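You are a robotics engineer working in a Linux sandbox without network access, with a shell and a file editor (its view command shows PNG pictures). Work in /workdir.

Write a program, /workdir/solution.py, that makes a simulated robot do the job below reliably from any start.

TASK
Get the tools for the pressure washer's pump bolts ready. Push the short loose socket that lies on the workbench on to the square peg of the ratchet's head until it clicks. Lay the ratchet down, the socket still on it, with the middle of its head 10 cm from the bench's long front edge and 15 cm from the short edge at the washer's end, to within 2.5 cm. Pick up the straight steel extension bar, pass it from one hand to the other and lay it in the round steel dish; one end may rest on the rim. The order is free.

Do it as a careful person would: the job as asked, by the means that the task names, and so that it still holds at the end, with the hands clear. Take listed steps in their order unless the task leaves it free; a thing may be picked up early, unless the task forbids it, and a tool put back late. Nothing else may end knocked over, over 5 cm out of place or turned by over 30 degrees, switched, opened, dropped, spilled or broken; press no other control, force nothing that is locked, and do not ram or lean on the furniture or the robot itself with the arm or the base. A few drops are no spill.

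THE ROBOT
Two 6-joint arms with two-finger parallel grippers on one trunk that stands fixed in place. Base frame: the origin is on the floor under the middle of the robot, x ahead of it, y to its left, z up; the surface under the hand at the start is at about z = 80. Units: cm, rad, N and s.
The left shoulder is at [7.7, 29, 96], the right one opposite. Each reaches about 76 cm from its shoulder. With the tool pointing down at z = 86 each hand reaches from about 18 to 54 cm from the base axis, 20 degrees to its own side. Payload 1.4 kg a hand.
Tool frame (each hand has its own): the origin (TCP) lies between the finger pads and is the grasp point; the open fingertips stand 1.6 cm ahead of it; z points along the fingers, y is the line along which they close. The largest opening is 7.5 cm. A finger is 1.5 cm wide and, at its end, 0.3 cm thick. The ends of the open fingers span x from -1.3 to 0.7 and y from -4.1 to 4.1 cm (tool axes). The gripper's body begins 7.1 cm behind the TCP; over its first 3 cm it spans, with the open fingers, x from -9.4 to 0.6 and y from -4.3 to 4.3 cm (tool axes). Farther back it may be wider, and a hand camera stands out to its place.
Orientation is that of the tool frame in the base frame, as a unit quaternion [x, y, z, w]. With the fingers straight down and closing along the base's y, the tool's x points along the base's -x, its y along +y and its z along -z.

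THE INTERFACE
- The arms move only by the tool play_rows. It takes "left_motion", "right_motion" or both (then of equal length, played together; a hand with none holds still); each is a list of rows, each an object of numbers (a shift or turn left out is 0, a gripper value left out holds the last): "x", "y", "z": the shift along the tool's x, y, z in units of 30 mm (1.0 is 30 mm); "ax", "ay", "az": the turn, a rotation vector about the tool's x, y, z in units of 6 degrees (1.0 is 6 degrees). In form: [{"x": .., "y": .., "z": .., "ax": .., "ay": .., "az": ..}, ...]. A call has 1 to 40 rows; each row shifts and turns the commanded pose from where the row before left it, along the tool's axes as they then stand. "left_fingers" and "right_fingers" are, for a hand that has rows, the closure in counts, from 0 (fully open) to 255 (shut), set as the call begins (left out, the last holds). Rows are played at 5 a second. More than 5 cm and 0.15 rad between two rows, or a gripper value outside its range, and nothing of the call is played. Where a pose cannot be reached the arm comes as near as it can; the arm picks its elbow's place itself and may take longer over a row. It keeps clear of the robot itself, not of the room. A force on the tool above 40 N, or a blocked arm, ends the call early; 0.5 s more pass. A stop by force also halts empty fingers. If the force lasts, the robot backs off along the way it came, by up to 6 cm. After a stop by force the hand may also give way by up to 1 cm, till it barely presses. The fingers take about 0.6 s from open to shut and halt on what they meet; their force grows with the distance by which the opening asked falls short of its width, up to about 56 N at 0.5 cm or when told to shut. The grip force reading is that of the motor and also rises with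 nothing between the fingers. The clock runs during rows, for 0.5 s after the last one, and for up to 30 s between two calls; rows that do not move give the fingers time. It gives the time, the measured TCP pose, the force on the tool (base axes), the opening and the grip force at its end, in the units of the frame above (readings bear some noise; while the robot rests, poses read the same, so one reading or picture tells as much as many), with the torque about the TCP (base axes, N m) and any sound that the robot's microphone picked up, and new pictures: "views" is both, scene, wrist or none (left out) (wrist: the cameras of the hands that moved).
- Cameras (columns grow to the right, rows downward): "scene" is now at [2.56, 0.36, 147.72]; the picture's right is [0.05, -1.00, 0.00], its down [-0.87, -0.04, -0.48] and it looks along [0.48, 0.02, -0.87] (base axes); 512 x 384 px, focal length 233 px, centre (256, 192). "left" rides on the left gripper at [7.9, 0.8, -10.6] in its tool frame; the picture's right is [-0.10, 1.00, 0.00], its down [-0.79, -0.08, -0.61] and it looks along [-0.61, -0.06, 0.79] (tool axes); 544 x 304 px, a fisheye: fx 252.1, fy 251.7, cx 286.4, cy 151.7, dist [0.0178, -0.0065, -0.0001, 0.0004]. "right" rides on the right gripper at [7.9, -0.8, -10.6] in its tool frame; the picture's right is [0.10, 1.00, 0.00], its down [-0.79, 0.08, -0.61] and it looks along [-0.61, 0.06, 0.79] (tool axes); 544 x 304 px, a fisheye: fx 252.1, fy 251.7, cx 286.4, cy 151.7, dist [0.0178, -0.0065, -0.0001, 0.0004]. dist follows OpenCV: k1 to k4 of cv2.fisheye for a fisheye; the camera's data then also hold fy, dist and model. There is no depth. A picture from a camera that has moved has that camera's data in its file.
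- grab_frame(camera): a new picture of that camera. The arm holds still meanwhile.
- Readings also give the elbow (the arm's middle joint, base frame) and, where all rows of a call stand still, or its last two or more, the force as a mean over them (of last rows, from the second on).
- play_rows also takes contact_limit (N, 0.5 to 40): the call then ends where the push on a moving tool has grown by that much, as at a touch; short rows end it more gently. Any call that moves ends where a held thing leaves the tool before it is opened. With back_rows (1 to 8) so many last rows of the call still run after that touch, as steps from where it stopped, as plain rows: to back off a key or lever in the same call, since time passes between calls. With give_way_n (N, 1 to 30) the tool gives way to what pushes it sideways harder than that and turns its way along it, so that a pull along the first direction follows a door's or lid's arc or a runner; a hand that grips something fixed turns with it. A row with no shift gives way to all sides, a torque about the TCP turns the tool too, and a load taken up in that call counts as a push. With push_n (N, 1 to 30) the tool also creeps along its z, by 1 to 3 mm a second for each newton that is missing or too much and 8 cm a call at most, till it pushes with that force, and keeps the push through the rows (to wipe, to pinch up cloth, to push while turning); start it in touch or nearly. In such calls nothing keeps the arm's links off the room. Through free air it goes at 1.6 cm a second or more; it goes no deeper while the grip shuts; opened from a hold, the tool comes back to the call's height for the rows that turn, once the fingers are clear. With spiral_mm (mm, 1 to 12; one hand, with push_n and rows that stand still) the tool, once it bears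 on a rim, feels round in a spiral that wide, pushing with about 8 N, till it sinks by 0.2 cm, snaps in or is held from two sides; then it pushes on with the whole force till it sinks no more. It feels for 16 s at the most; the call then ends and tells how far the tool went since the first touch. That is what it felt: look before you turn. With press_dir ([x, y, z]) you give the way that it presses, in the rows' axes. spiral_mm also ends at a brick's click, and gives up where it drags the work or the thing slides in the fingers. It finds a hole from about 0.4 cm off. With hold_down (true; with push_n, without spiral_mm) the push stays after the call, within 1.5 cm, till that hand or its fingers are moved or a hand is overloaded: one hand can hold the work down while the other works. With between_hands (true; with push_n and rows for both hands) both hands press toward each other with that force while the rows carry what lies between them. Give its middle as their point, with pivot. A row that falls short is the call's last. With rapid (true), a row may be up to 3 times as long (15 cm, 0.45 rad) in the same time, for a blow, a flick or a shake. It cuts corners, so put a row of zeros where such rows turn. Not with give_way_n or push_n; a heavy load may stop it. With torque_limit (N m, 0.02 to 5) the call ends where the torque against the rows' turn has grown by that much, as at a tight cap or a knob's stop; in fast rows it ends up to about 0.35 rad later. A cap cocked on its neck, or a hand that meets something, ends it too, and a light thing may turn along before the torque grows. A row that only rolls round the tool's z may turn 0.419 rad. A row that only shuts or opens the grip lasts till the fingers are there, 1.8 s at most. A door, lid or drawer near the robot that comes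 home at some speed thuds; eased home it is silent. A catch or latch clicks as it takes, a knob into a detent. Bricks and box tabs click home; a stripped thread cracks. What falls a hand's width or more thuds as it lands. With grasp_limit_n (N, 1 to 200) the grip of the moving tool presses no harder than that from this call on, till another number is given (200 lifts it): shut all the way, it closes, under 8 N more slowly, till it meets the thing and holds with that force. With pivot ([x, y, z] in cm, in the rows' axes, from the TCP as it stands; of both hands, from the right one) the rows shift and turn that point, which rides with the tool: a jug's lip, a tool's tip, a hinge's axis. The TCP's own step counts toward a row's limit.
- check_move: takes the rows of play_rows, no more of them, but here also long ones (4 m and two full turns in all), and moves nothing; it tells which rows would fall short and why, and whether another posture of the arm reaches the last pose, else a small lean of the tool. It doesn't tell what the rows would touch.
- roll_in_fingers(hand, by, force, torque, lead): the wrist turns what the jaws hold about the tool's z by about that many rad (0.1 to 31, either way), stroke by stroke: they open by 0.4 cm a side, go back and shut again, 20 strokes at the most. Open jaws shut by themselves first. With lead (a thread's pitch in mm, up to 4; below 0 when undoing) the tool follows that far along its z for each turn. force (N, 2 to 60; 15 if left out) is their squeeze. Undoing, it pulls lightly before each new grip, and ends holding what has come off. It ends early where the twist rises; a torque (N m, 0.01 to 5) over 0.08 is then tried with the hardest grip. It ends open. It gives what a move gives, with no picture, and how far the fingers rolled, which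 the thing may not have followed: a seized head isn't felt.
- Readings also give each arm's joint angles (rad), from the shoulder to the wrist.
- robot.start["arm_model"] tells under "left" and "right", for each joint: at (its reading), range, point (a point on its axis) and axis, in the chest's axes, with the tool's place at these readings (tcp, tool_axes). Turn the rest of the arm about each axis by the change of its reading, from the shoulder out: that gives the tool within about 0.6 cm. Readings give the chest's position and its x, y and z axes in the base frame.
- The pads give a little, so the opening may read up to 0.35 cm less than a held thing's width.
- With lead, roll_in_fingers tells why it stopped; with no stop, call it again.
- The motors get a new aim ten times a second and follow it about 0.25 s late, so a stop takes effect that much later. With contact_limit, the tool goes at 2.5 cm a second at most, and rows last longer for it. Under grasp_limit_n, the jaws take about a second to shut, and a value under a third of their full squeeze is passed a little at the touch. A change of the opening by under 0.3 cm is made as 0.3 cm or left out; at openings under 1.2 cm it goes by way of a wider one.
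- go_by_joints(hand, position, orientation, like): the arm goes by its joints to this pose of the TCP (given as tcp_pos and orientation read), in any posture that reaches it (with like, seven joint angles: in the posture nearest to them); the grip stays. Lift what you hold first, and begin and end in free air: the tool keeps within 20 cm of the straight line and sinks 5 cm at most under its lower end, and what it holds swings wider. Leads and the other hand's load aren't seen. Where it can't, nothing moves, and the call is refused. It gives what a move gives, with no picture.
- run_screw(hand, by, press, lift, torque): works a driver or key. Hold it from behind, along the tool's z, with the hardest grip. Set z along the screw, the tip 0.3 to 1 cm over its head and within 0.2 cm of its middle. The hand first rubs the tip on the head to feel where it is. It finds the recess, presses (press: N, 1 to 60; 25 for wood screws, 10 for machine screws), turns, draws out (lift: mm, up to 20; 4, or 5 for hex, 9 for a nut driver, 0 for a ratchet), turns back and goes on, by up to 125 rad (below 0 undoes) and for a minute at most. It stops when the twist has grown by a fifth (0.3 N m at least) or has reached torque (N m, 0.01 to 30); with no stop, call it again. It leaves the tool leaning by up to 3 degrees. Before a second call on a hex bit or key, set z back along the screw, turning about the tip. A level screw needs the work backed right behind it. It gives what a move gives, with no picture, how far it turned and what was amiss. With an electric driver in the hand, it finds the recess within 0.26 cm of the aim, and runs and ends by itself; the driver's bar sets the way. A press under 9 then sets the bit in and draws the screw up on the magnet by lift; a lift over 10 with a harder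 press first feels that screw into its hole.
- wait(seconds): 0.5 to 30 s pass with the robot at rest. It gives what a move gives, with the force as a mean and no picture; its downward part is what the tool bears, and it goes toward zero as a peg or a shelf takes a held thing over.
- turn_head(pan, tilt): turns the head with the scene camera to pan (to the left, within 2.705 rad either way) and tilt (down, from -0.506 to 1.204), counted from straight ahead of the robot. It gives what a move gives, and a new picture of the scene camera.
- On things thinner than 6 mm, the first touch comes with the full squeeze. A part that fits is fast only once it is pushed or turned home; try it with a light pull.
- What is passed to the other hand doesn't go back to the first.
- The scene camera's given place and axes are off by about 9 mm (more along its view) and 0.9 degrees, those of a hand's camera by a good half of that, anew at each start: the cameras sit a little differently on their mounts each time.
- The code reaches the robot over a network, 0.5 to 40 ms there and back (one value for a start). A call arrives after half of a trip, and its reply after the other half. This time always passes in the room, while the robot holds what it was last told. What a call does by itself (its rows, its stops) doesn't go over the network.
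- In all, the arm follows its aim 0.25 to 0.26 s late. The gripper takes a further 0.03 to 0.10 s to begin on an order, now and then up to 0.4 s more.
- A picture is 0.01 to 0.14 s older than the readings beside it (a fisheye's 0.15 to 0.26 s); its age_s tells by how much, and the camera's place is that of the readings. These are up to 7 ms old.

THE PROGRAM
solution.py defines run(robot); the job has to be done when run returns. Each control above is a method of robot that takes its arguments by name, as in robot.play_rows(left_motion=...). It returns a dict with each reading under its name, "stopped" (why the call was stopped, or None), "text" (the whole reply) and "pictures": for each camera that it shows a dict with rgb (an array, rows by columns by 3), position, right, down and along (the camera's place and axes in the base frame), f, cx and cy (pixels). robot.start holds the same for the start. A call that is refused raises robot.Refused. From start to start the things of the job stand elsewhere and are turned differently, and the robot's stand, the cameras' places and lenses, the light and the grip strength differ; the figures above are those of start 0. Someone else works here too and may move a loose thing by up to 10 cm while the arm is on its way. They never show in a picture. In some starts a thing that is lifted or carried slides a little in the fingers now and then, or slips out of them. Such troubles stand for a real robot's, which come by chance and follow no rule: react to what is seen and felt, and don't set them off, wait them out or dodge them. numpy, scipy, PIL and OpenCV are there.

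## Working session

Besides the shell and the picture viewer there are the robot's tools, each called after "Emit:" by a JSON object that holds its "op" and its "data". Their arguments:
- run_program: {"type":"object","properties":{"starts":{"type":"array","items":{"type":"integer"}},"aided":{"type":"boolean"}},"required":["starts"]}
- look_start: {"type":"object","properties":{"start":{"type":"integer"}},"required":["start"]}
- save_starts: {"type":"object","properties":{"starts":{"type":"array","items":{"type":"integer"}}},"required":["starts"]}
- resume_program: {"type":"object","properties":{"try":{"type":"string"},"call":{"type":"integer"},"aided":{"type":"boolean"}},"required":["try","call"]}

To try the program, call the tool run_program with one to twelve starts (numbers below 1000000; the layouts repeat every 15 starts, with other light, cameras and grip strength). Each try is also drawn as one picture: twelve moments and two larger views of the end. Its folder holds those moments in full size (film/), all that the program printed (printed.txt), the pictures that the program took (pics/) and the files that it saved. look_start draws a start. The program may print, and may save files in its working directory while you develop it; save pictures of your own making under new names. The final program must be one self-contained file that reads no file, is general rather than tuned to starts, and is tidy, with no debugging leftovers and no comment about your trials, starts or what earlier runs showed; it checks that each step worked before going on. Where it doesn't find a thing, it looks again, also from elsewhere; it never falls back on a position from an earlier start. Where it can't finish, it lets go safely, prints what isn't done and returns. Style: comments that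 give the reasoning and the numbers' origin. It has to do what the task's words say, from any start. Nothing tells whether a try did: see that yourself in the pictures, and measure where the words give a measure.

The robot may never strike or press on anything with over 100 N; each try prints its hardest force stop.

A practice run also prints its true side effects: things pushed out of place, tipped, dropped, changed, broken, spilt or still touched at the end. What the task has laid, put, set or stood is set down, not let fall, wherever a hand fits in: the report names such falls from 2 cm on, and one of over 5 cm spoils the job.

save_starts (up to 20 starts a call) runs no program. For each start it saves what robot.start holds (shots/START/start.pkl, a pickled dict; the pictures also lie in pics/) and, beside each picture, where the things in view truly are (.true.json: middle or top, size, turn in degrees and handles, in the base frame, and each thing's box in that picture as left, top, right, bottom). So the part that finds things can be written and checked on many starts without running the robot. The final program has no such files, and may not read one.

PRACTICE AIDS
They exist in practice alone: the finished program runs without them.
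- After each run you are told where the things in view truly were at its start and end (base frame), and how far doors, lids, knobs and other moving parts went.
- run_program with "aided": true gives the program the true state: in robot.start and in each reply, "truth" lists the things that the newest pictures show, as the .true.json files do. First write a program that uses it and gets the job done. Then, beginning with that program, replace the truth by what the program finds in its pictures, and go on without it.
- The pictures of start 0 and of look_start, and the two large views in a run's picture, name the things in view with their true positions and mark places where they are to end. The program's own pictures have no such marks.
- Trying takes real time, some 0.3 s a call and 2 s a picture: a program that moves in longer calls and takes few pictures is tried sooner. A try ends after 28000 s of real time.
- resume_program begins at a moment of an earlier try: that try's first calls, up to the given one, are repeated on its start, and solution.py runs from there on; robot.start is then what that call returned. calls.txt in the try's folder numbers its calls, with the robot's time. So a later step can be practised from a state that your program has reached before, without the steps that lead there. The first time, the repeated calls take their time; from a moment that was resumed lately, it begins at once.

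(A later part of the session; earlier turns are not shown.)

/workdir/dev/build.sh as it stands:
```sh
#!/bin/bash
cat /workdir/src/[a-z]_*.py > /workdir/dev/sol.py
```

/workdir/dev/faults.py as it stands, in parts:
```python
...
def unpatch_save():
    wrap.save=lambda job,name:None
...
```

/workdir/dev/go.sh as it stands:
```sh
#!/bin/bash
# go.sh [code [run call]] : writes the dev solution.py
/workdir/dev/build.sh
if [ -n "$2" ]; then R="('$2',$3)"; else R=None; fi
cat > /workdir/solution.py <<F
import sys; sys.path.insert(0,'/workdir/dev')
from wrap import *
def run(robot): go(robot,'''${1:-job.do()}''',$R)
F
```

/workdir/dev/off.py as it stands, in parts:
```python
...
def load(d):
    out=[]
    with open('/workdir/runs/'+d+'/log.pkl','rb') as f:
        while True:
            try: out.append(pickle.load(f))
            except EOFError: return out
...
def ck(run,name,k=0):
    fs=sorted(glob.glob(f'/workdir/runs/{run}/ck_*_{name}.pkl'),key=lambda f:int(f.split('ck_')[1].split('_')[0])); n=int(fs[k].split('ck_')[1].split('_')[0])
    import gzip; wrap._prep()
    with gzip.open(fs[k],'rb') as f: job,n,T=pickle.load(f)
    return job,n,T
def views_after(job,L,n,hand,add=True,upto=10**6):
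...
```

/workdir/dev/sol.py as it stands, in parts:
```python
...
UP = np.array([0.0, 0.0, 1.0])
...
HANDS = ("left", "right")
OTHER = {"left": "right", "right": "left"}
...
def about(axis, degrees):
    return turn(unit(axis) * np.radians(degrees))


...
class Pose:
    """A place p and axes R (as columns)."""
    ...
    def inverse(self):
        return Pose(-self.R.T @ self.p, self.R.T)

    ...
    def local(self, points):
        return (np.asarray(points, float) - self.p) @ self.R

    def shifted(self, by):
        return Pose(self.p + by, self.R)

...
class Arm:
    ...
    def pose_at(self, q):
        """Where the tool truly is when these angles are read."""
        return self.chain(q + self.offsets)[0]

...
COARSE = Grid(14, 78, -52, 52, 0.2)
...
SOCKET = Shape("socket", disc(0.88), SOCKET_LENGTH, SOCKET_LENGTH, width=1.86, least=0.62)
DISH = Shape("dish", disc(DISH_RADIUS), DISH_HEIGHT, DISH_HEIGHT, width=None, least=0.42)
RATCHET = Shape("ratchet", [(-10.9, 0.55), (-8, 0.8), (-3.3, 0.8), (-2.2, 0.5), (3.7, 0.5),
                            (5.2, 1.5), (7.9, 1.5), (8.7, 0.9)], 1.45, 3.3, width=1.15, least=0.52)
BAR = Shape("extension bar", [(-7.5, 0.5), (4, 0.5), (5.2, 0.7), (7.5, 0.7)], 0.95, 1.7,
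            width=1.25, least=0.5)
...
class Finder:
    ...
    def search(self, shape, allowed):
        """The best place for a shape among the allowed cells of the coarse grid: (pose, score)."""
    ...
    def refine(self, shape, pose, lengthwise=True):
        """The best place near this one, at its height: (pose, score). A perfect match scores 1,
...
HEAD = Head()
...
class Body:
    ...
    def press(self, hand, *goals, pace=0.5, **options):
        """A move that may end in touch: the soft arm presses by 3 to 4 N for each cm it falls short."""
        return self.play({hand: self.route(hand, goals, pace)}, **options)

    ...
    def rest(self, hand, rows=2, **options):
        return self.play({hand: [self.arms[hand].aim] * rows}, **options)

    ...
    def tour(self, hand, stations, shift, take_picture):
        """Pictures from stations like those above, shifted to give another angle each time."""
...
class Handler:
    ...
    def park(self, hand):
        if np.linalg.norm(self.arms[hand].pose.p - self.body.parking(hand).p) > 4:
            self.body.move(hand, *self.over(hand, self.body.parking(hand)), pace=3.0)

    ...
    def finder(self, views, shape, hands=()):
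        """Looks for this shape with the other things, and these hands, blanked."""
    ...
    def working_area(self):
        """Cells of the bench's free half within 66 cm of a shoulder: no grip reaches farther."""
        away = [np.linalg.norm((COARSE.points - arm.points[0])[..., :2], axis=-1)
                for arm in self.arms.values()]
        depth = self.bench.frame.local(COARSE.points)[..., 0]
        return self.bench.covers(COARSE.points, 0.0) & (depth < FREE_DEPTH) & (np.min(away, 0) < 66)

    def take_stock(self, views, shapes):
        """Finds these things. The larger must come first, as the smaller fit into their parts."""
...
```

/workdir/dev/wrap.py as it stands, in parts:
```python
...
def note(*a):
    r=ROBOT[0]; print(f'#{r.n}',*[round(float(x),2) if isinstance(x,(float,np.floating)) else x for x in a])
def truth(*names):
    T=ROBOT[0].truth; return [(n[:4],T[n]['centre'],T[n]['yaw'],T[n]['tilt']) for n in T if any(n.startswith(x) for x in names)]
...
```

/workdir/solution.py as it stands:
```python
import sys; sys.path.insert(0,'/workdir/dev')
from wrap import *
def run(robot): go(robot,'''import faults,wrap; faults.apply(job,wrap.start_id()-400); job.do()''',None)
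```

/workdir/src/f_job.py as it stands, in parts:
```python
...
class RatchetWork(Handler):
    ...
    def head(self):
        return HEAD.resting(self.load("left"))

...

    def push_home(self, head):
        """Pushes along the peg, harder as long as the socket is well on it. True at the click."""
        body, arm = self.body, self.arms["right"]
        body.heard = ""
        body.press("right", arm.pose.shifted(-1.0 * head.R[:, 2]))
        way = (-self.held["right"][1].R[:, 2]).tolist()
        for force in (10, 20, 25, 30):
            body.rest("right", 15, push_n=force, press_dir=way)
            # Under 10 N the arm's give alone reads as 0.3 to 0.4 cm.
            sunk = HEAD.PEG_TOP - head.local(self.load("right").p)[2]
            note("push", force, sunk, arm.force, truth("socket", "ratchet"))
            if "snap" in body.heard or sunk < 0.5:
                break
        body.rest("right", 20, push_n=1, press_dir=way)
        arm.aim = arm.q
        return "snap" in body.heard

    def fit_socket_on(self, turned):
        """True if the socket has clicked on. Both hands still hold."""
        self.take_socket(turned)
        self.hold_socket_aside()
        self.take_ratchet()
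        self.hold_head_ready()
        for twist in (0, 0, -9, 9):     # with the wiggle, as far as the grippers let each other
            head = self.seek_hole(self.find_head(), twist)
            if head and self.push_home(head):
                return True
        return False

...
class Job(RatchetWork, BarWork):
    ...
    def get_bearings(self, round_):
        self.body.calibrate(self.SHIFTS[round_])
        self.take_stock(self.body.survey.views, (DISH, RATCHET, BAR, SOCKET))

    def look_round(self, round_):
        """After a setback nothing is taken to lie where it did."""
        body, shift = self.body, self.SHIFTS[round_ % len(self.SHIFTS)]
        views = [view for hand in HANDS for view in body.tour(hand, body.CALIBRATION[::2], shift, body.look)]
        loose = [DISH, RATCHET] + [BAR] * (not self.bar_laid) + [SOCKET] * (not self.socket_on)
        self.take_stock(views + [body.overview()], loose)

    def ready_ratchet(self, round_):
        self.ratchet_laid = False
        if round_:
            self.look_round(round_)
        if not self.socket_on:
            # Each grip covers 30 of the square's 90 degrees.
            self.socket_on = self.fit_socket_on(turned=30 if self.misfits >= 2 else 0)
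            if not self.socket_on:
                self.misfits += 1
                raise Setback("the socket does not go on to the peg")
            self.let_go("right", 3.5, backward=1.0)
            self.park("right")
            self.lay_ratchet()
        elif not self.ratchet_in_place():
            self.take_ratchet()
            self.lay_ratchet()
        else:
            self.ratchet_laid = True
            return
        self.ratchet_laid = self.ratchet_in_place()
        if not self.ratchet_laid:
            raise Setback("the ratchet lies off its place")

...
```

```bash
cd /workdir; grep -E "grasped|push|Setback|locate socket|socket in hand|landed" runs/037_start407/dev.txt | cut -c1-200 | sed -n '34,200p' | grep -v "landed\|socket in hand"; cd dev; python3 - <<'E'
from off import *
L=load('037_start407')
for i in range(8,16): print(i,L[i][0],L[i][2].get('clock'),L[i][2].get('right_tcp_pos'),L[i][2].get('left_tcp_pos'), [t['centre'] for t in L[i][2].get('truth',[]) if t['name'].startswith('steel')])
E
```

```text
#268 push 10 0.23 [-6.6 -5.3 11.5] [('ratc', [39.3, 3.9, 81.6], -78.0, 13), ('sock', [40.4, -4.2, 84.5], -100.0, 12)]
#321 push 10 0.13 [-5.8 -3.5 11. ] [('ratc', [39.4, 3.8, 81.6], -78.0, 13), ('sock', [40.5, -4.3, 84.6], -92.0, 6)]
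Setback: the socket does not go on to the peg.
#355 locate socket [ 40.14 -13.62  80.  ] 0.0 0.85 [('sock', [41.3, -12.2, 81.3], -113.0, 0)]
#362 grasped 1.85 [ 0.04 -0.01 -0.01] [('sock', [41.3, -12.3, 81.4], -113.0, 0)]
#373 grasped 1.16 [-0.    0.05 -0.01] [('ratc', [40.0, 9.2, 81.6], -80.0, 20)]
#466 push 10 0.67 [-6.1 -2.7 11.5] [('ratc', [39.3, 3.8, 81.6], -78.0, 13), ('sock', [40.5, -4.1, 84.1], -165.0, 11)]
#467 push 20 0.98 [-6.9 -5.3 19. ] [('ratc', [39.2, 3.9, 81.6], -78.0, 13), ('sock', [40.5, -4.1, 83.9], -165.0, 10)]
#468 push 25 1.32 [-8.8 -5.8 24. ] [('ratc', [39.2, 3.9, 81.6], -77.0, 12), ('sock', [40.6, -4.1, 83.8], -164.0, 11)]
#469 push 30 2.45 [-7.3 -5.1 28.2] [('ratc', [39.2, 3.9, 81.6], -77.0, 11), ('sock', [40.7, -4.1, 83.8], -163.0, 11)]
Setback: the ratchet's head is not where the left hand should hold it.
#512 locate socket [ 43.08 -13.66  80.  ] 0.0 0.86 [('sock', [44.1, -12.2, 81.3], 170.0, 0)]
#521 grasped 1.86 [-0.    0.01 -0.11] [('sock', [44.1, -12.3, 81.4], 171.0, 1)]
#533 grasped 1.15 [ 0.11 -0.07  0.23] [('ratc', [40.0, 9.1, 81.6], -82.0, 20)]
#595 push 10 0.11 [-5.2 -4.1 11. ] [('ratc', [39.3, 3.7, 81.6], -79.0, 13), ('sock', [40.4, -4.3, 84.5], 153.0, 12)]
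Setback: the socket does not go on to the peg.
#697 locate socket [ 40.26 -13.69  80.  ] 0.0 0.86 [('sock', [41.3, -12.2, 81.3], 143.0, 0)]
#703 grasped 1.74 [ 0.   -0.09 -0.03] [('sock', [41.4, -12.3, 81.4], 143.0, 0)]
#714 grasped 1.15 [ 0.04 -0.02  0.06] [('ratc', [40.1, 9.2, 81.6], -79.0, 20)]
#851 push 10 0.07 [-6.  -4.  10.5] [('ratc', [39.4, 3.8, 81.6], -78.0, 13), ('sock', [40.6, -4.3, 84.5], 133.0, 11)]
Setback: the socket does not go on to the peg.
#887 grasped 1.09 [ 0.13 -0.26  0.1 ] [('exte', [36.8, -19.6, 80.7], -99.0, 91)]
Not done: push the socket on to the ratchet; lay the ratchet in its place.
8 play_rows 22.7 [23.99, -40.09, 100.07] [31.88, 17.76, 89.83] [[54.0, -17.0, 82.1]]
9 play_rows 25.4 [23.99, -40.09, 100.08] [23.98, 39.92, 99.99] [[54.0, -17.0, 82.1]]
10 play_rows 28.6 [32.71, -15.08, 97.14] [23.99, 39.93, 100.0] [[54.0, -17.0, 82.1]]
11 play_rows 31.1 [40.11, -6.17, 91.76] [24.0, 39.93, 100.01] [[54.0, -17.0, 82.1]]
12 play_rows 34.0 [38.11, -0.1, 98.12] [24.0, 39.94, 100.01] [[54.0, -17.0, 82.1]]
13 play_rows 37.0 [41.97, -7.86, 90.63] [24.01, 39.95, 100.02] [[54.8, -23.8, 82.1]]
14 play_rows 39.8 [34.21, 5.7, 92.21] [24.02, 39.95, 100.03] [[54.8, -23.8, 82.1]]
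15 play_rows 43.0 [31.87, -17.7, 89.74] [24.02, 39.96, 100.03] [[54.8, -23.8, 82.1]]
```

```bash
cd /workdir; for s in 400 401 402 403 404 405 406 408 409 410 411; do echo "=== $s"; grep -E -A12 '!!!' runs/037_start$s/dev.txt | grep -v "check_move\|^#[0-9]* slide\|grab_frame\|stock\|>>> find\|head \[" | cut -c1-190 | head -24; grep -c Setback runs/037_start$s/dev.txt; done
```

```text
=== 400
#26 !!! DROP right
#30 >>> take_ratchet t 106.4
#31 locate ratchet [45.26 15.18 80.  ] -86.87 0.73 [('ratc', [45.2, 14.8, 81.6], -90.0, 23)]
#33 last look ratchet rise 3.0 shift [-0.03 -0.    0.  ] 0.72 [('ratc', [45.2, 14.8, 81.6], -90.0, 23)]
#38 grasped 1.16 [ 0.04 -0.11  0.02] [('ratc', [45.2, 14.8, 81.6], -90.0, 18)]
#38 carry left rise 1.5
#46 set down left [ 1.11 -0.64  0.  ] [-1.8  1.6  8.5]
#54 socket in hand [0.42 0.   2.32] [ 1.37 -0.    2.11] 0.82
#55 landed 0.76 [40.86  2.85 82.15] lag [-0.1  -0.36 -0.75]
1
=== 401
#38 !!! DROP left
Setback: the ratchet has slipped from the left hand.
#41 >>> clear_hands t 130.2
#42 carry right rise 1.5
#49 set down right [ 0.06 -0.02 -0.11] [1.5 0.8 4.8]
#57 >>> look_round t 156.4
#66 >>> fit_socket_on t 188.9
1
=== 402
#68 !!! DROP left
Setback: the ratchet has slipped from the left hand.
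#71 >>> clear_hands t 195.7
#75 >>> look_round t 204.4
#85 locate ratchet [33.61  8.94 80.  ] -77.0 0.71 [('ratc', [33.4, 9.1, 81.6], -79.0, 23)]
#85 laid [ 1.21 15.41 -0.  ] [('ratc', [33.4, 9.1, 81.6], -79.0, 23), ('sock', [34.3, 1.0, 83.3], -78.0, 23)]
#85 >>> take_ratchet t 253.7
#86 locate ratchet [33.62  9.   80.  ] -76.88 0.72 [('ratc', [33.4, 9.1, 81.6], -79.0, 23)]
1
=== 403
#95 !!! DROP left
   [#96 play_rows] heard: thud
Setback: the extension bar has slipped from the left hand.
#98 >>> clear_hands t 262.0
#103 >>> look_round t 275.7
#112 >>> fetch_bar t 307.1
#113 locate extension bar [ 40.51 -12.33  80.  ] -91.88 0.75 [('exte', [39.9, -11.7, 80.7], -2.0, 91)]
#115 last look extension bar rise 3.0 shift [ 0.03 -0.    0.  ] 0.79 [('exte', [39.9, -11.7, 80.7], -2.0, 91)]
1
=== 404
#109 !!! DROP right
Setback: the extension bar has slipped from the right hand.
#112 >>> clear_hands t 280.4
#116 >>> look_round t 290.1
#126 locate extension bar [39.4  -3.18 80.  ] -87.0 0.79 [('exte', [39.4, -3.2, 80.7], -173.0, 91)]
#128 last look extension bar rise 3.0 shift [-0.19 -0.01  0.  ] 0.61 [('exte', [39.4, -3.2, 80.7], -173.0, 91)]
#136 grasped 1.13 [ 0.08  0.24 -0.07] [('exte', [39.3, -3.3, 80.8], -173.0, 91)]
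#136 bar grip: slant 30.85 92.99 [-4.79 -0.    1.79]
1
=== 405
#16 !!! FAKE socket (5, -8)
#17 locate socket [34.86  0.09 80.  ] 0.0 0.82 [('sock', [35.0, 0.0, 81.3], -90.0, 0)]
#18 locate socket [34.88  0.16 80.  ] 0.0 0.82 [('sock', [35.0, 0.0, 81.3], -90.0, 0)]
#20 last look socket rise 3.0 shift [0.02 0.02 0.  ] 0.79 [('sock', [35.0, 0.0, 81.3], -90.0, 0)]
#25 grasped 1.86 [ 0.04 -0.04 -0.18] [('sock', [35.0, 0.1, 81.4], -90.0, 0)]
#26 socket in hand [ 0.04 -0.    2.17] [-0.02  0.    2.17] 0.88
#26 carry right rise 1.5
#29 !!! FAKE ratchet (-4, 8)
#29 >>> take_ratchet t 103.2
#30 locate ratchet [46.07  6.22 80.  ] -90.75 0.71 [('ratc', [46.1, 7.4, 81.6], -90.0, 23)]
#31 locate ratchet [46.12  6.31 80.  ] -89.75 0.74 [('ratc', [46.1, 7.4, 81.6], -90.0, 23)]
#33 last look ratchet rise 3.0 shift [-0.08 -0.    0.  ] 0.69 [('ratc', [46.1, 7.4, 81.6], -90.0, 23)]
#40 grasped 1.15 [-0.01  0.02 -0.12] [('ratc', [46.0, 7.4, 81.6], -90.0, 22)]
#40 carry left rise 1.5
#48 set down left [ 1.01 -0.8   0.03] [ 0.1  0.4 10.2]
#54 socket in hand [-0.02  0.    2.17] [-0.01  0.    2.17] 0.9
#55 landed -0.03 [35.56 -3.7  82.17] lag [ 0.06 -0.24 -0.42]
--
#77 !!! FAKE extension bar (3, 9)
#77 >>> fetch_bar t 212.5
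#78 locate extension bar [ 32.27 -18.93  80.  ] -5.37 0.73 [('exte', [31.8, -18.8, 80.7], -91.0, 91)]
#79 locate extension bar [ 32.59 -19.06  80.  ] -4.87 0.74 [('exte', [31.8, -18.8, 80.7], -91.0, 91)]
--
#120 !!! FAKE dish (-3, -9)
0
=== 406
#52 !!! MISFIT
#59 socket in hand [ 0.13 -0.    2.09] [ 0.14 -0.    2.09] 0.82
#60 landed 0.04 [40.18  0.56 82.14] lag [-0.11 -0.23 -0.18]
#60 !!! MISFIT
#67 socket in hand [ 0.14 -0.    2.09] [ 0.12 -0.    2.09] 0.87
#68 landed -0.02 [40.31  0.5  82.17] lag [ 0.06 -0.15 -0.09]
#68 !!! MISFIT
#74 socket in hand [ 0.12 -0.    2.09] [ 0.13 -0.    2.09] 0.87
#75 landed -0.01 [40.33  0.35 82.17] lag [-0.05 -0.    0.16]
#75 !!! MISFIT
Setback: the socket does not go on to the peg.
#75 >>> clear_hands t 212.0
#76 carry right rise 3.0
#83 set down right [ 0.13  0.05 -0.12] [3.9 2.9 4.2]
#88 carry left rise 1.5
#94 set down left [ 0.37 -0.19 -0.13] [ 0.1 -0.9  2. ]
#98 >>> look_round t 251.6
1
=== 408
1
=== 409
0
=== 410
#92 !!! LOOSEN left
#96 bar slide left 10.3 -2.25
#97 bar tip left 19.11 0.61 [('exte', [39.2, -12.0, 86.5], 53.0, 78)]
#102 both 1.13 1.08 [-0.2  0.   2.3] [-0.1 -0.4 -0.3] [ 3.35 -0.18  0.86] [('exte', [39.3, -12.0, 86.4], 53.0, 78)]
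#106 >>> lay_bar t 275.9
#107 bar slide right 9.7 -1.11
#107 !!! LOOSEN right
#110 bar tip right 13.89 0.58 [('exte', [38.9, -12.2, 85.8], 54.0, 79)]
#111 locate dish [ 54.4  -20.98  80.  ] 0.0 0.64 []
#111 bar tip right 0.53 0.75 [('exte', [49.7, -22.1, 92.4], -174.0, 108)]
#112 dish goal [ 50.26 -21.24  84.32] 0.7 [ 0.97  0.09 -0.23]
#117 set down right [ 0.04  0.   -0.25] [-0.5 -1.8  1.5]
#117 [('exte', [51.8, -22.2, 84.5], 180.0, 95), ('stee', [54.0, -22.0, 82.1], -90.0, 0)]
#121 locate dish [ 54.56 -20.98  80.  ] 0.0 0.63 []
#121 in dish 0.6 [('exte', [51.3, -22.2, 83.7], -177.0, 104), ('stee', [54.0, -22.0, 82.1], -90.0, 0)]
#123 locate ratchet [38.66 13.65 80.  ] -59.25 0.75 [('ratc', [38.3, 13.4, 81.6], -61.0, 23)]
#123 laid [-0.7   0.37 -0.  ] [('ratc', [38.3, 13.4, 81.6], -61.0, 23), ('sock', [41.7, 6.0, 83.3], -60.0, 24)]
#123 >>> clear_hands t 312.7
0
=== 411
#37 !!! LOOSEN left
#45 set down left [ 1.35 -0.95  0.51] [-0.9  1.7 10.1]
#51 socket in hand [0.01 0.   2.28] [-0.   -0.    2.28] 0.9
#52 landed -0.02 [35.83  2.03 82.17] lag [ 0.02 -0.02 -0.08]
#57 push 10 0.72 [-2.3 -0.8 12.5] [('ratc', [34.6, 8.7, 81.6], -79.0, 14), ('sock', [35.7, 0.7, 83.9], -78.0, 15)]
   [#58 play_rows] heard: snap
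#58 push 20 1.33 [-6.1 -3.6 19.2] [('ratc', [34.6, 8.7, 81.6], -78.0, 14), ('sock', [35.8, 0.7, 83.4], -77.0, 14)]
--
#65 !!! LOOSEN left
#74 set down left [ 0.82 -0.11  0.31] [-2.3 -1.1  5.5]
#78 locate ratchet [33.02 23.92 80.  ] -58.75 0.76 [('ratc', [33.8, 23.2, 81.6], -61.0, 23)]
#78 laid [-0.62  0.05 -0.  ] [('ratc', [33.8, 23.2, 81.6], -61.0, 23), ('sock', [37.1, 15.8, 83.3], -60.0, 23)]
#78 >>> fetch_bar t 214.1
#79 locate extension bar [ 32.98 -12.94  80.  ] -2.5 0.81 [('exte', [31.8, -13.8, 80.7], -91.0, 91)]
#83 last look extension bar rise 3.0 shift [-0.01 -0.12  0.  ] 0.85 [('exte', [31.8, -13.8, 80.7], -91.0, 91)]
#89 grasped 1.1 [-0.02 -0.05  0.05] [('exte', [31.9, -13.9, 80.7], -92.0, 91)]
#89 bar grip: slant 25.24 -2.41 [-4.93  0.    1.8 ]
#89 >>> pass_bar t 244.1
0
```

```bash
cd /workdir; grep -h "push [0-9]" runs/03[3-5]*/dev.txt | awk '{print $3}' | sort | uniq -c; dev/build.sh; cd dev; cat > t_review.py <<'E'
from off import *
import sys
run=sys.argv[1]; L=load(run)
for step,hand,aim in (('fit_socket_on','right',SOCKET),('take_ratchet','left',RATCHET),('fetch_bar','left',BAR)):
    job,n,T=ck(run,step)
    i=next(i for i in range(n+1,len(L)) if hand in L[i][2].get('pictures',{}))
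    _,v,_=views_after(job,L,n,hand,upto=i)[0]
    out=[]
    for shape,place in job.places.items():
        if shape is aim: continue
        f=job.finder([v],shape,[OTHER[hand]])
        near=np.linalg.norm(COARSE.points-place.p,axis=-1)
        old=f.refine(shape,place)[1]
        pose,score=f.search(shape,(near<13)&job.working_area())
        p2,s2=f.search(shape,(near<13)&(near>6)&job.working_area())
        out.append(f'{shape.name[:4]} old {old:.2f} new {score:.2f} d {np.linalg.norm(pose.p-place.p):.1f} else {s2:.2f}/{np.linalg.norm(p2.p-place.p):.0f}')
    print(run[4:],step[:8],' | '.join(out))
E
nproc; (cd ../runs; ls -d 034_* 035_start31[024]) | OMP_NUM_THREADS=1 xargs -P 4 -n 1 python3 t_review.py 2>&1 | sort -k2,2 -s
```

```text
     20 10
     20 20
2
start301 fetch_ba dish old 0.63 new 0.63 d 0.2 else 0.06/10 | ratc old 0.00 new 0.16 d 16.8 else 0.16/17
start300 fetch_ba dish old 0.57 new 0.57 d 0.2 else 0.08/7 | ratc old 0.00 new 0.15 d 16.2 else 0.15/16
start302 fetch_ba dish old 0.58 new 0.58 d 0.2 else 0.07/9 | ratc old 0.00 new 0.15 d 17.3 else 0.15/17
start303 fetch_ba dish old 0.44 new 0.44 d 0.2 else 0.11/8 | ratc old 0.00 new 0.12 d 15.2 else 0.12/15
start305 fetch_ba dish old 0.58 new 0.58 d 0.2 else 0.09/8 | ratc old 0.00 new 0.15 d 16.6 else 0.15/17
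start304 fetch_ba dish old 0.53 new 0.53 d 0.3 else 0.10/7 | ratc old 0.00 new 0.18 d 17.0 else 0.18/17
start307 fetch_ba dish old 0.59 new 0.59 d 0.3 else 0.07/9 | ratc old 0.00 new 0.15 d 17.2 else 0.15/17
start306 fetch_ba dish old 0.60 new 0.60 d 0.3 else 0.07/8 | ratc old 0.00 new 0.14 d 17.0 else 0.14/17
start308 fetch_ba dish old 0.58 new 0.58 d 0.2 else 0.07/8 | ratc old 0.00 new 0.14 d 16.1 else 0.14/16
start311 fetch_ba dish old 0.63 new 0.63 d 0.2 else 0.08/10 | ratc old 0.00 new 0.13 d 15.5 else 0.13/16
start309 fetch_ba dish old 0.61 new 0.61 d 0.2 else 0.08/7 | ratc old 0.00 new 0.15 d 15.9 else 0.15/16
start313 fetch_ba dish old 0.48 new 0.48 d 0.3 else 0.07/9 | ratc old 0.00 new 0.09 d 14.3 else 0.09/14
start310 fetch_ba dish old 0.57 new 0.57 d 0.3 else 0.07/9 | ratc old 0.00 new 0.17 d 17.2 else 0.17/17
start312 fetch_ba dish old 0.59 new 0.59 d 0.4 else 0.08/7 | ratc old 0.00 new 0.18 d 17.6 else 0.18/18
start314 fetch_ba dish old 0.57 new 0.57 d 0.1 else 0.07/9 | ratc old 0.00 new 0.16 d 16.5 else 0.16/17
start301 fit_sock dish old 0.48 new 0.48 d 0.3 else 0.09/5 | ratc old 0.67 new 0.67 d 0.1 else 0.42/8 | exte old 0.04 new 0.22 d 8.7 else 0.22/9
start300 fit_sock dish old 0.60 new 0.60 d 0.2 else 0.12/4 | ratc old 0.67 new 0.67 d 0.0 else 0.48/9 | exte old 0.06 new 0.23 d 8.3 else 0.23/8
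start302 fit_sock dish old 0.58 new 0.58 d 0.2 else 0.07/10 | ratc old 0.74 new 0.74 d 0.2 else 0.47/9 | exte old 0.05 new 0.23 d 8.9 else 0.23/9
start303 fit_sock dish old 0.64 new 0.64 d 0.0 else 0.08/9 | ratc old 0.72 new 0.72 d 0.2 else 0.47/8 | exte old 0.33 new 0.33 d 0.1 else 0.25/11
start305 fit_sock dish old 0.65 new 0.65 d 0.2 else 0.08/9 | ratc old 0.52 new 0.52 d 0.1 else 0.23/9 | exte old 0.16 new 0.23 d 8.7 else 0.23/9
start304 fit_sock dish old 0.61 new 0.61 d 0.2 else 0.05/12 | ratc old 0.68 new 0.68 d 0.1 else 0.48/8 | exte old 0.05 new 0.23 d 9.2 else 0.23/9
start307 fit_sock dish old 0.51 new 0.51 d 0.2 else 0.05/11 | ratc old 0.57 new 0.57 d 0.1 else 0.41/7 | exte old 0.13 new 0.22 d 8.7 else 0.22/9
start306 fit_sock dish old 0.54 new 0.54 d 0.4 else 0.08/7 | ratc old 0.73 new 0.73 d 0.1 else 0.50/10 | exte old 0.00 new 0.23 d 9.6 else 0.23/10
start308 fit_sock dish old 0.62 new 0.62 d 0.1 else 0.06/10 | ratc old 0.72 new 0.72 d 0.1 else 0.49/8 | exte old 0.05 new 0.23 d 8.9 else 0.23/9
start311 fit_sock dish old 0.58 new 0.58 d 0.3 else 0.07/10 | ratc old 0.73 new 0.72 d 0.1 else 0.46/8 | exte old 0.05 new 0.23 d 9.4 else 0.23/9
start309 fit_sock dish old 0.67 new 0.67 d 0.1 else 0.04/10 | ratc old 0.65 new 0.65 d 0.1 else 0.47/8 | exte old 0.07 new 0.23 d 8.7 else 0.23/9
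start313 fit_sock dish old 0.68 new 0.68 d 0.1 else 0.09/9 | ratc old 0.70 new 0.70 d 0.2 else 0.42/8 | exte old 0.20 new 0.23 d 8.8 else 0.23/9
start310 fit_sock dish old 0.49 new 0.49 d 0.2 else 0.07/10 | ratc old 0.60 new 0.60 d 0.1 else 0.22/10 | exte old 0.05 new 0.22 d 8.7 else 0.22/9
start312 fit_sock dish old 0.54 new 0.54 d 0.4 else 0.07/6 | ratc old 0.66 new 0.66 d 0.0 else 0.43/12 | exte old 0.05 new 0.22 d 8.9 else 0.22/9
start314 fit_sock dish old 0.58 new 0.58 d 0.2 else 0.12/4 | ratc old 0.67 new 0.67 d 0.2 else 0.49/8 | exte old 0.05 new 0.23 d 7.8 else 0.23/8
start301 take_rat dish old 0.14 new 0.14 d 0.4 else 0.12/5 | exte old 0.03 new 0.19 d 7.2 else 0.19/7
start300 take_rat dish old 0.26 new 0.26 d 0.3 else 0.13/5 | exte old 0.10 new 0.20 d 6.4 else 0.20/6
start302 take_rat dish old 0.32 new 0.32 d 0.1 else 0.10/6 | exte old 0.12 new 0.20 d 2.5 else 0.19/7
start303 take_rat dish old 0.35 new 0.35 d 0.1 else 0.11/6 | exte old 0.10 new 0.19 d 6.9 else 0.19/7
start305 take_rat dish old 0.21 new 0.21 d 0.4 else 0.10/13 | exte old 0.09 new 0.20 d 6.5 else 0.20/6
start304 take_rat dish old 0.30 new 0.30 d 0.2 else 0.16/5 | exte old 0.03 new 0.22 d 10.7 else 0.22/11
start307 take_rat dish old 0.22 new 0.22 d 0.3 else 0.09/6 | exte old 0.01 new 0.21 d 6.4 else 0.21/6
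start306 take_rat dish old 0.20 new 0.20 d 0.5 else 0.09/6 | exte old 0.01 new 0.19 d 7.6 else 0.19/8
start308 take_rat dish old 0.35 new 0.35 d 0.1 else 0.10/12 | exte old 0.06 new 0.18 d 8.0 else 0.18/8
start311 take_rat dish old 0.37 new 0.37 d 0.3 else 0.09/13 | exte old 0.09 new 0.19 d 7.4 else 0.19/7
start309 take_rat dish old 0.38 new 0.38 d 0.2 else 0.10/8 | exte old 0.15 new 0.20 d 6.5 else 0.20/6
start313 take_rat dish old 0.27 new 0.27 d 0.1 else 0.09/9 | exte old 0.14 new 0.24 d 2.1 else 0.19/7
start310 take_rat dish old 0.17 new 0.17 d 0.4 else 0.13/4 | exte old 0.05 new 0.20 d 6.3 else 0.20/6
start312 take_rat dish old 0.34 new 0.34 d 0.4 else 0.13/5 | exte old 0.00 new 0.19 d 7.2 else 0.19/7
start314 take_rat dish old 0.32 new 0.32 d 0.1 else 0.11/9 | exte old 0.13 new 0.20 d 6.3 else 0.20/6
```

```bash
cd /workdir/dev; cat > t_headcheck.py <<'E'
from off import *
import sys
run=sys.argv[1]
job,n,T=ck(run,'fit_socket_on'); v=job.body.survey.scene; out=[]
for shape,place in job.places.items():
    f=job.finder([v],shape)
    near=np.linalg.norm(COARSE.points-place.p,axis=-1)
    pose,score=f.search(shape,(near<13)&job.working_area())
    p2,s2=f.search(shape,(near<13)&(near>6)&job.working_area())
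    out.append(f'{shape.name[:4]} {score:.2f} d {np.linalg.norm(pose.p-place.p):.1f} else {s2:.2f}')
print(run[4:],' | '.join(out))
E
(cd ../runs; ls -d 034_* 035_start31[024]) | OMP_NUM_THREADS=1 xargs -P 2 -n 1 python3 t_headcheck.py 2>&1
```

```text
start301 dish 0.43 d 0.4 else 0.53 | ratc 0.42 d 0.3 else 0.26 | exte 0.40 d 0.6 else 0.40 | sock 0.36 d 0.2 else 0.23
start300 dish 0.49 d 0.1 else 0.57 | ratc 0.51 d 0.0 else 0.29 | exte 0.58 d 0.3 else 0.50 | sock 0.63 d 0.0 else 0.25
start302 dish 0.48 d 0.2 else 0.06 | ratc 0.52 d 0.1 else 0.30 | exte 0.54 d 0.4 else 0.54 | sock 0.48 d 0.2 else 0.26
start303 dish 0.50 d 0.2 else 0.05 | ratc 0.51 d 0.1 else 0.29 | exte 0.58 d 0.3 else 0.51 | sock 0.56 d 0.2 else 0.25
start305 dish 0.47 d 0.2 else 0.06 | ratc 0.49 d 0.1 else 0.30 | exte 0.39 d 0.4 else 0.39 | sock 0.56 d 0.2 else 0.22
start304 dish 0.45 d 0.3 else 0.14 | ratc 0.45 d 0.3 else 0.42 | exte 0.49 d 0.5 else 0.48 | sock 0.54 d 0.1 else 0.24
start306 dish 0.43 d 0.3 else 0.48 | ratc 0.43 d 0.1 else 0.32 | exte 0.50 d 0.6 else 0.45 | sock 0.55 d 0.1 else 0.26
start307 dish 0.47 d 0.3 else 0.06 | ratc 0.46 d 0.1 else 0.36 | exte 0.56 d 0.5 else 0.56 | sock 0.62 d 0.1 else 0.22
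start308 dish 0.52 d 0.1 else 0.55 | ratc 0.50 d 0.0 else 0.35 | exte 0.50 d 0.4 else 0.51 | sock 0.58 d 0.1 else 0.27
start309 dish 0.55 d 0.1 else 0.57 | ratc 0.47 d 0.1 else 0.24 | exte 0.44 d 0.4 else 0.39 | sock 0.52 d 0.2 else 0.25
start313 dish 0.55 d 0.1 else 0.05 | ratc 0.57 d 0.0 else 0.30 | exte 0.54 d 0.2 else 0.46 | sock 0.53 d 0.1 else 0.26
start311 dish 0.59 d 0.1 else 0.05 | ratc 0.60 d 0.0 else 0.32 | exte 0.57 d 0.2 else 0.49 | sock 0.65 d 0.0 else 0.25
start312 dish 0.49 d 0.2 else 0.60 | ratc 0.56 d 0.2 else 0.34 | exte 0.62 d 0.3 else 0.58 | sock 0.52 d 0.0 else 0.23
start310 dish 0.49 d 0.1 else 0.56 | ratc 0.51 d 0.2 else 0.31 | exte 0.53 d 0.2 else 0.44 | sock 0.60 d 0.1 else 0.22
start314 dish 0.45 d 0.1 else 0.17 | ratc 0.45 d 0.0 else 0.24 | exte 0.38 d 0.5 else 0.33 | sock 0.55 d 0.2 else 0.26
```

```bash
cd /workdir; python3 - <<'E'
s=open('src/f_job.py').read()
a=s.index('    def push_home(self, head):'); b=s.index('    def fit_socket_on')
s=s[:a]+'''    def push_home(self, head):
        """Pushes along the peg, harder as long as the socket is well on it. True at the click.
        A socket that went on a little askew binds, so the later pushes twist it to and fro."""
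        body, arm, in_hand = self.body, self.arms["right"], self.held["right"][1]
        body.heard = ""
        body.press("right", arm.pose.shifted(-1.0 * head.R[:, 2]))
        way = (-in_hand.R[:, 2]).tolist()
        for force, twist in ((10, 0), (20, 0), (15, 5), (20, 5), (25, 7), (30, 7)):
            if twist:
                socket = arm.pose_at(arm.aim) @ in_hand
                wiggle = [socket @ Pose(np.zeros(3), about(UP, by * twist)) @ in_hand.inverse()
                          for by in (1, -1, 1, -1, 0)]
                body.press("right", *wiggle, pace=0.8, push_n=force, press_dir=way)
            else:
                body.rest("right", 15, push_n=force, press_dir=way)
            # Under 10 N the arm's give alone reads as 0.3 to 0.4 cm.
            sunk = HEAD.PEG_TOP - head.local(self.load("right").p)[2]
            note("push", force, twist, sunk, arm.force, truth("socket", "ratchet"))
            if "snap" in body.heard or sunk < 0.5:
                break
        body.rest("right", 20, push_n=1, press_dir=way)
        arm.aim = arm.q
        return "snap" in body.heard

'''+s[b:]
a=s.index('    def look_round(self, round_):'); b=s.index('        if not self.socket_on:\n            # Each grip')
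s=s[:a]+'''    def still_there(self, view, shape):
        """From the head a thing scores half of what it does from close by; bare wood scores 0."""
        if shape not in self.places:
            return False
        pose, score = self.finder([view], shape).refine(shape, self.places[shape])
        note("still there", shape.name, score, np.linalg.norm(pose.p - self.places[shape].p))
        return score > 0.25 and np.linalg.norm(pose.p - self.places[shape].p) < 2.5

    def look_round(self, round_):
        """Looks for the things anew after a setback, and if the head finds one of them gone."""
        body, shift = self.body, self.SHIFTS[round_ % len(self.SHIFTS)]
        loose = [DISH, RATCHET] + [BAR] * (not self.bar_laid) + [SOCKET] * (not self.socket_on)
        for hand in HANDS:
            self.park(hand)
        overview = body.overview()
        if round_ or not all(self.still_there(overview, shape) for shape in loose):
            views = [view for hand in HANDS for view in body.tour(hand, body.CALIBRATION[::2], shift, body.look)]
            self.take_stock(views + [body.overview()], loose)

    def ready_ratchet(self, round_):
        self.ratchet_laid = False
        self.look_round(round_)
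'''+s[b:]
s=s.replace('''        if round_:
            self.look_round(round_)
        if not self.bar_passed:''','''        self.look_round(round_)
        if not self.bar_passed:''')
open('src/f_job.py','w').write(s)
E
cat >> dev/faults.py <<'E'
def twisted(job,by):
    unpatch_save()
    orig=job.seek_hole
    job.seek_hole=lambda head,twist: orig(head,twist+by)
    job.get_bearings(0); job.look_round(0); print('RESULT',job.fit_socket_on(0))
E
dev/go.sh "import faults,wrap; faults.twisted(job,[7,-7,9,-9,5,-5,8,-8][wrap.start_id()-420])"
```

```text
(no output)
```

Emit:
{"op": "run_program", "data": {"starts": [420,421,422,423,424,425,426,427], "aided": true}}

```text
start 420: the program ran to its end; ended at 225 s after 91 calls; force stops 0; side effects: ratchet is still touched; socket is still touched; picture: runs/038_start420/film.png
truly, at the start (base frame, cm): ratchet middle [46.1, 7.4, 81.6], turned -90.0 degrees; workbench top [68.2, -47.4, 80.0], turned -90.0 degrees; extension bar middle [31.8, -18.8, 80.7], turned -91.0 degrees; steel parts dish middle [49.0, -17.0, 82.1], turned -90.0 degrees; socket middle [35.0, 0.0, 81.3], turned -90.0 degrees; pump bolt middle [64.5, 13.8, 80.6], turned -138.0 degrees; right washer wheel middle [68.5, -16.4, 95.3], turned to 0.0 degrees (shut 0.0, open 360.0)
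truly, at the end (base frame, cm): ratchet middle [34.3, 3.4, 81.6], turned -77.0 degrees; workbench top [68.2, -47.4, 80.0], turned -90.0 degrees; extension bar middle [31.8, -18.8, 80.7], turned -91.0 degrees; steel parts dish middle [49.0, -17.0, 82.1], turned -90.0 degrees; socket middle [35.7, -4.5, 83.4], turned -75.0 degrees; pump bolt middle [64.5, 13.8, 80.6], turned -138.0 degrees; right washer wheel middle [68.5, -16.4, 95.3], turned to 0.0 degrees (shut 0.0, open 360.0)
truly, parts that move: right washer wheel turns from 0 (shut) to 360 (open) degrees: 0 at the start, 0 to 0 on the way, 0 at the end; old pump inlet nut turns from 0 (shut) to 360 (open) degrees: -0 at the start, -0 to -0 on the way, -0 at the end; right engine lug slides from 0 (shut) to 0 (open) mm: 0 at the start, 0 to 0 on the way, 0 at the end

start 421: the program ran to its end; ended at 238 s after 100 calls; force stops 0; side effects: ratchet is still touched; socket is still touched; picture: runs/038_start421/film.png
truly, at the start (base frame, cm): ratchet middle [47.8, 12.6, 81.6], turned -90.0 degrees; workbench top [73.2, -42.4, 80.0], turned -90.0 degrees; extension bar middle [36.8, -13.8, 80.7], turned -91.0 degrees; steel parts dish middle [54.0, -12.0, 82.1], turned -90.0 degrees; socket middle [40.0, 5.0, 81.3], turned -90.0 degrees; pump bolt middle [69.5, 18.8, 80.6], turned -138.0 degrees
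truly, at the end (base frame, cm): ratchet middle [39.3, 9.1, 81.6], turned -78.0 degrees; workbench top [73.2, -42.4, 80.0], turned -90.0 degrees; extension bar middle [36.8, -13.8, 80.7], turned -91.0 degrees; steel parts dish middle [54.0, -12.0, 82.1], turned -90.0 degrees; socket middle [40.6, 1.1, 83.4], turned -78.0 degrees; pump bolt middle [69.5, 18.8, 80.6], turned -138.0 degrees; right washer wheel middle [73.5, -11.4, 95.3], turned to 0.0 degrees (shut 0.0, open 360.0)
truly, parts that move: right washer wheel turns from 0 (shut) to 360 (open) degrees: 0 at the start, 0 to 0 on the way, 0 at the end; old pump inlet nut turns from 0 (shut) to 360 (open) degrees: -0 at the start, -0 to -0 on the way, -0 at the end; right engine lug slides from 0 (shut) to 0 (open) mm: 0 at the start, 0 to 0 on the way, 0 at the end

start 422: the program ran to its end; ended at 283 s after 120 calls; force stops 0; side effects: ratchet is still touched; socket is still touched; picture: runs/038_start422/film.png
truly, at the start (base frame, cm): ratchet middle [48.3, 4.9, 81.6], turned -90.0 degrees; workbench top [73.2, -47.4, 80.0], turned -90.0 degrees; extension bar middle [36.8, -18.8, 80.7], turned -91.0 degrees; steel parts dish middle [54.0, -17.0, 82.1], turned -90.0 degrees; socket middle [40.0, 0.0, 81.3], turned -90.0 degrees; right washer wheel middle [73.5, -16.4, 95.3], turned to 0.0 degrees (shut 0.0, open 360.0); pump bolt middle [69.5, 13.8, 80.6], turned -138.0 degrees
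truly, at the end (base frame, cm): ratchet middle [39.3, 3.8, 81.6], turned -77.0 degrees; workbench top [73.2, -47.4, 80.0], turned -90.0 degrees; extension bar middle [36.8, -18.8, 80.7], turned -91.0 degrees; steel parts dish middle [54.0, -17.0, 82.1], turned -90.0 degrees; socket middle [40.7, -4.2, 83.4], turned -78.0 degrees; pump bolt middle [69.5, 13.8, 80.6], turned -138.0 degrees; right washer wheel middle [73.5, -16.4, 95.3], turned to 0.0 degrees (shut 0.0, open 360.0); pump bolt middle [78.2, 16.8, 80.6], turned 30.0 degrees
truly, parts that move: right washer wheel turns from 0 (shut) to 360 (open) degrees: 0 at the start, 0 to 0 on the way, 0 at the end; old pump inlet nut turns from 0 (shut) to 360 (open) degrees: -0 at the start, -0 to -0 on the way, -0 at the end; right engine lug slides from 0 (shut) to 0 (open) mm: 0 at the start, 0 to 0 on the way, 0 at the end

start 423: the program ran to its end; ended at 363 s after 162 calls; force stops 0; side effects: ratchet is still touched; socket is still touched; picture: runs/038_start423/film.png
truly, at the start (base frame, cm): ratchet middle [52.5, -0.6, 81.6], turned -90.0 degrees; workbench top [78.2, -52.4, 80.0], turned -90.0 degrees; extension bar middle [41.8, -23.8, 80.7], turned -91.0 degrees; steel parts dish middle [59.0, -22.0, 82.1], turned -90.0 degrees; socket middle [45.0, -5.0, 81.3], turned -90.0 degrees
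truly, at the end (base frame, cm): ratchet middle [43.7, -0.7, 81.6], turned -78.0 degrees; workbench top [78.2, -52.4, 80.0], turned -90.0 degrees; extension bar middle [41.8, -23.8, 80.7], turned -91.0 degrees; steel parts dish middle [59.0, -22.0, 82.1], turned -90.0 degrees; socket middle [45.0, -8.7, 83.4], turned -78.0 degrees; pump bolt middle [74.5, 8.8, 80.6], turned -138.0 degrees; right washer wheel middle [78.5, -21.4, 95.3], turned to 0.0 degrees (shut 0.0, open 360.0)
truly, parts that move: right washer wheel turns from 0 (shut) to 360 (open) degrees: 0 at the start, 0 to 0 on the way, 0 at the end; right engine lug slides from 0 (shut) to 0 (open) mm: 0 at the start, 0 to 0 on the way, 0 at the end; old pump inlet nut turns from 0 (shut) to 360 (open) degrees: -0 at the start, -0 to -0 on the way, -0 at the end

start 424: the program ran to its end; ended at 173 s after 65 calls; force stops 0; side effects: ratchet is still touched; socket is still touched; picture: runs/038_start424/film.png
truly, at the start (base frame, cm): ratchet middle [52.2, 7.4, 81.6], turned -90.0 degrees; workbench top [73.2, -47.4, 80.0], turned -90.0 degrees; extension bar middle [36.8, -18.8, 80.7], turned -91.0 degrees; steel parts dish middle [54.0, -17.0, 82.1], turned -90.0 degrees; socket middle [40.0, 0.0, 81.3], turned -90.0 degrees; pump bolt middle [69.5, 13.8, 80.6], turned -138.0 degrees; right washer wheel middle [73.5, -16.4, 95.3], turned to 0.0 degrees (shut 0.0, open 360.0)
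truly, at the end (base frame, cm): ratchet middle [39.2, 4.2, 81.6], turned -78.0 degrees; workbench top [73.2, -47.4, 80.0], turned -90.0 degrees; extension bar middle [36.8, -18.8, 80.7], turned -91.0 degrees; steel parts dish middle [54.0, -17.0, 82.1], turned -90.0 degrees; socket middle [40.6, -3.7, 83.4], turned -78.0 degrees; pump bolt middle [69.5, 13.8, 80.6], turned -138.0 degrees; right washer wheel middle [73.5, -16.4, 95.3], turned to 0.0 degrees (shut 0.0, open 360.0)
truly, parts that move: right washer wheel turns from 0 (shut) to 360 (open) degrees: 0 at the start, 0 to 0 on the way, 0 at the end; old pump inlet nut turns from 0 (shut) to 360 (open) degrees: -0 at the start, -0 to -0 on the way, -0 at the end; right engine lug slides from 0 (shut) to 0 (open) mm: 0 at the start, 0 to 0 on the way, 0 at the end

start 425: the program ran to its end; ended at 162 s after 64 calls; force stops 0; side effects: ratchet is still touched; socket is still touched; picture: runs/038_start425/film.png
truly, at the start (base frame, cm): ratchet middle [46.3, 4.4, 81.6], turned -90.0 degrees; workbench top [73.2, -52.4, 80.0], turned -90.0 degrees; extension bar middle [36.8, -23.8, 80.7], turned -91.0 degrees; steel parts dish middle [54.0, -22.0, 82.1], turned -90.0 degrees; socket middle [40.0, -5.0, 81.3], turned -90.0 degrees; right washer wheel middle [73.5, -21.4, 95.3], turned to 0.0 degrees (shut 0.0, open 360.0)
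truly, at the end (base frame, cm): ratchet middle [38.8, -1.0, 81.6], turned -78.0 degrees; workbench top [73.2, -52.4, 80.0], turned -90.0 degrees; extension bar middle [36.8, -23.8, 80.7], turned -91.0 degrees; steel parts dish middle [54.0, -22.0, 82.1], turned -90.0 degrees; socket middle [40.2, -9.0, 83.4], turned -78.0 degrees; pump bolt middle [69.5, 8.8, 80.6], turned -138.0 degrees; right washer wheel middle [73.5, -21.4, 95.3], turned to 0.0 degrees (shut 0.0, open 360.0); pump bolt middle [78.2, 11.8, 80.6], turned 30.0 degrees
truly, parts that move: right washer wheel turns from 0 (shut) to 360 (open) degrees: 0 at the start, 0 to 0 on the way, 0 at the end; old pump inlet nut turns from 0 (shut) to 360 (open) degrees: -0 at the start, -0 to -0 on the way, -0 at the end; right engine lug slides from 0 (shut) to 0 (open) mm: 0 at the start, 0 to 0 on the way, 0 at the end

start 426: the program ran to its end; ended at 275 s after 113 calls; force stops 0; side effects: ratchet is still touched; socket is still touched; picture: runs/038_start426/film.png
truly, at the start (base frame, cm): ratchet middle [44.9, 9.5, 81.6], turned -90.0 degrees; workbench top [68.3, -42.3, 80.0], turned -90.0 degrees; extension bar middle [31.9, -13.8, 80.7], turned -91.0 degrees; steel parts dish middle [49.0, -12.0, 82.1], turned -90.0 degrees; socket middle [35.0, 5.0, 81.3], turned -90.0 degrees; right washer wheel middle [68.5, -11.3, 95.3], turned to 0.0 degrees (shut 0.0, open 360.0)
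truly, at the end (base frame, cm): ratchet middle [34.4, 8.7, 81.6], turned -78.0 degrees; workbench top [68.3, -42.3, 80.0], turned -90.0 degrees; extension bar middle [31.9, -13.8, 80.7], turned -91.0 degrees; steel parts dish middle [49.0, -12.0, 82.1], turned -90.0 degrees; socket middle [35.8, 0.7, 83.4], turned -78.0 degrees; pump bolt middle [64.5, 18.8, 80.6], turned -138.0 degrees; right washer wheel middle [68.5, -11.3, 95.3], turned to 0.0 degrees (shut 0.0, open 360.0)
truly, parts that move: right washer wheel turns from 0 (shut) to 360 (open) degrees: 0 at the start, 0 to 0 on the way, 0 at the end; old pump inlet nut turns from 0 (shut) to 360 (open) degrees: -0 at the start, -0 to -0 on the way, -0 at the end; right engine lug slides from 0 (shut) to 0 (open) mm: 0 at the start, 0 to 0 on the way, 0 at the end

start 427: the program ran to its end; ended at 381 s after 169 calls; force stops 0; side effects: ratchet is still touched; socket is still touched; picture: runs/038_start427/film.png
truly, at the start (base frame, cm): ratchet middle [55.9, 6.1, 81.6], turned -90.0 degrees; workbench top [78.2, -47.4, 80.0], turned -90.0 degrees; extension bar middle [41.8, -18.8, 80.7], turned -91.0 degrees; steel parts dish middle [59.0, -17.0, 82.1], turned -90.0 degrees; socket middle [45.0, 0.0, 81.3], turned -90.0 degrees
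truly, at the end (base frame, cm): ratchet middle [44.2, 4.0, 81.6], turned -77.0 degrees; workbench top [78.2, -47.4, 80.0], turned -90.0 degrees; extension bar middle [41.8, -18.8, 80.7], turned -91.0 degrees; steel parts dish middle [59.0, -17.0, 82.1], turned -90.0 degrees; socket middle [45.6, -4.0, 83.4], turned -77.0 degrees; pump bolt middle [74.5, 13.8, 80.6], turned -138.0 degrees; right washer wheel middle [78.5, -16.4, 95.3], turned to 0.0 degrees (shut 0.0, open 360.0)
truly, parts that move: right washer wheel turns from 0 (shut) to 360 (open) degrees: 0 at the start, 0 to 0 on the way, 0 at the end; right engine lug slides from 0 (shut) to 0 (open) mm: 0 at the start, 0 to 0 on the way, 0 at the end; old pump inlet nut turns from 0 (shut) to 360 (open) degrees: -0 at the start, -0 to -0 on the way, -0 at the end
```

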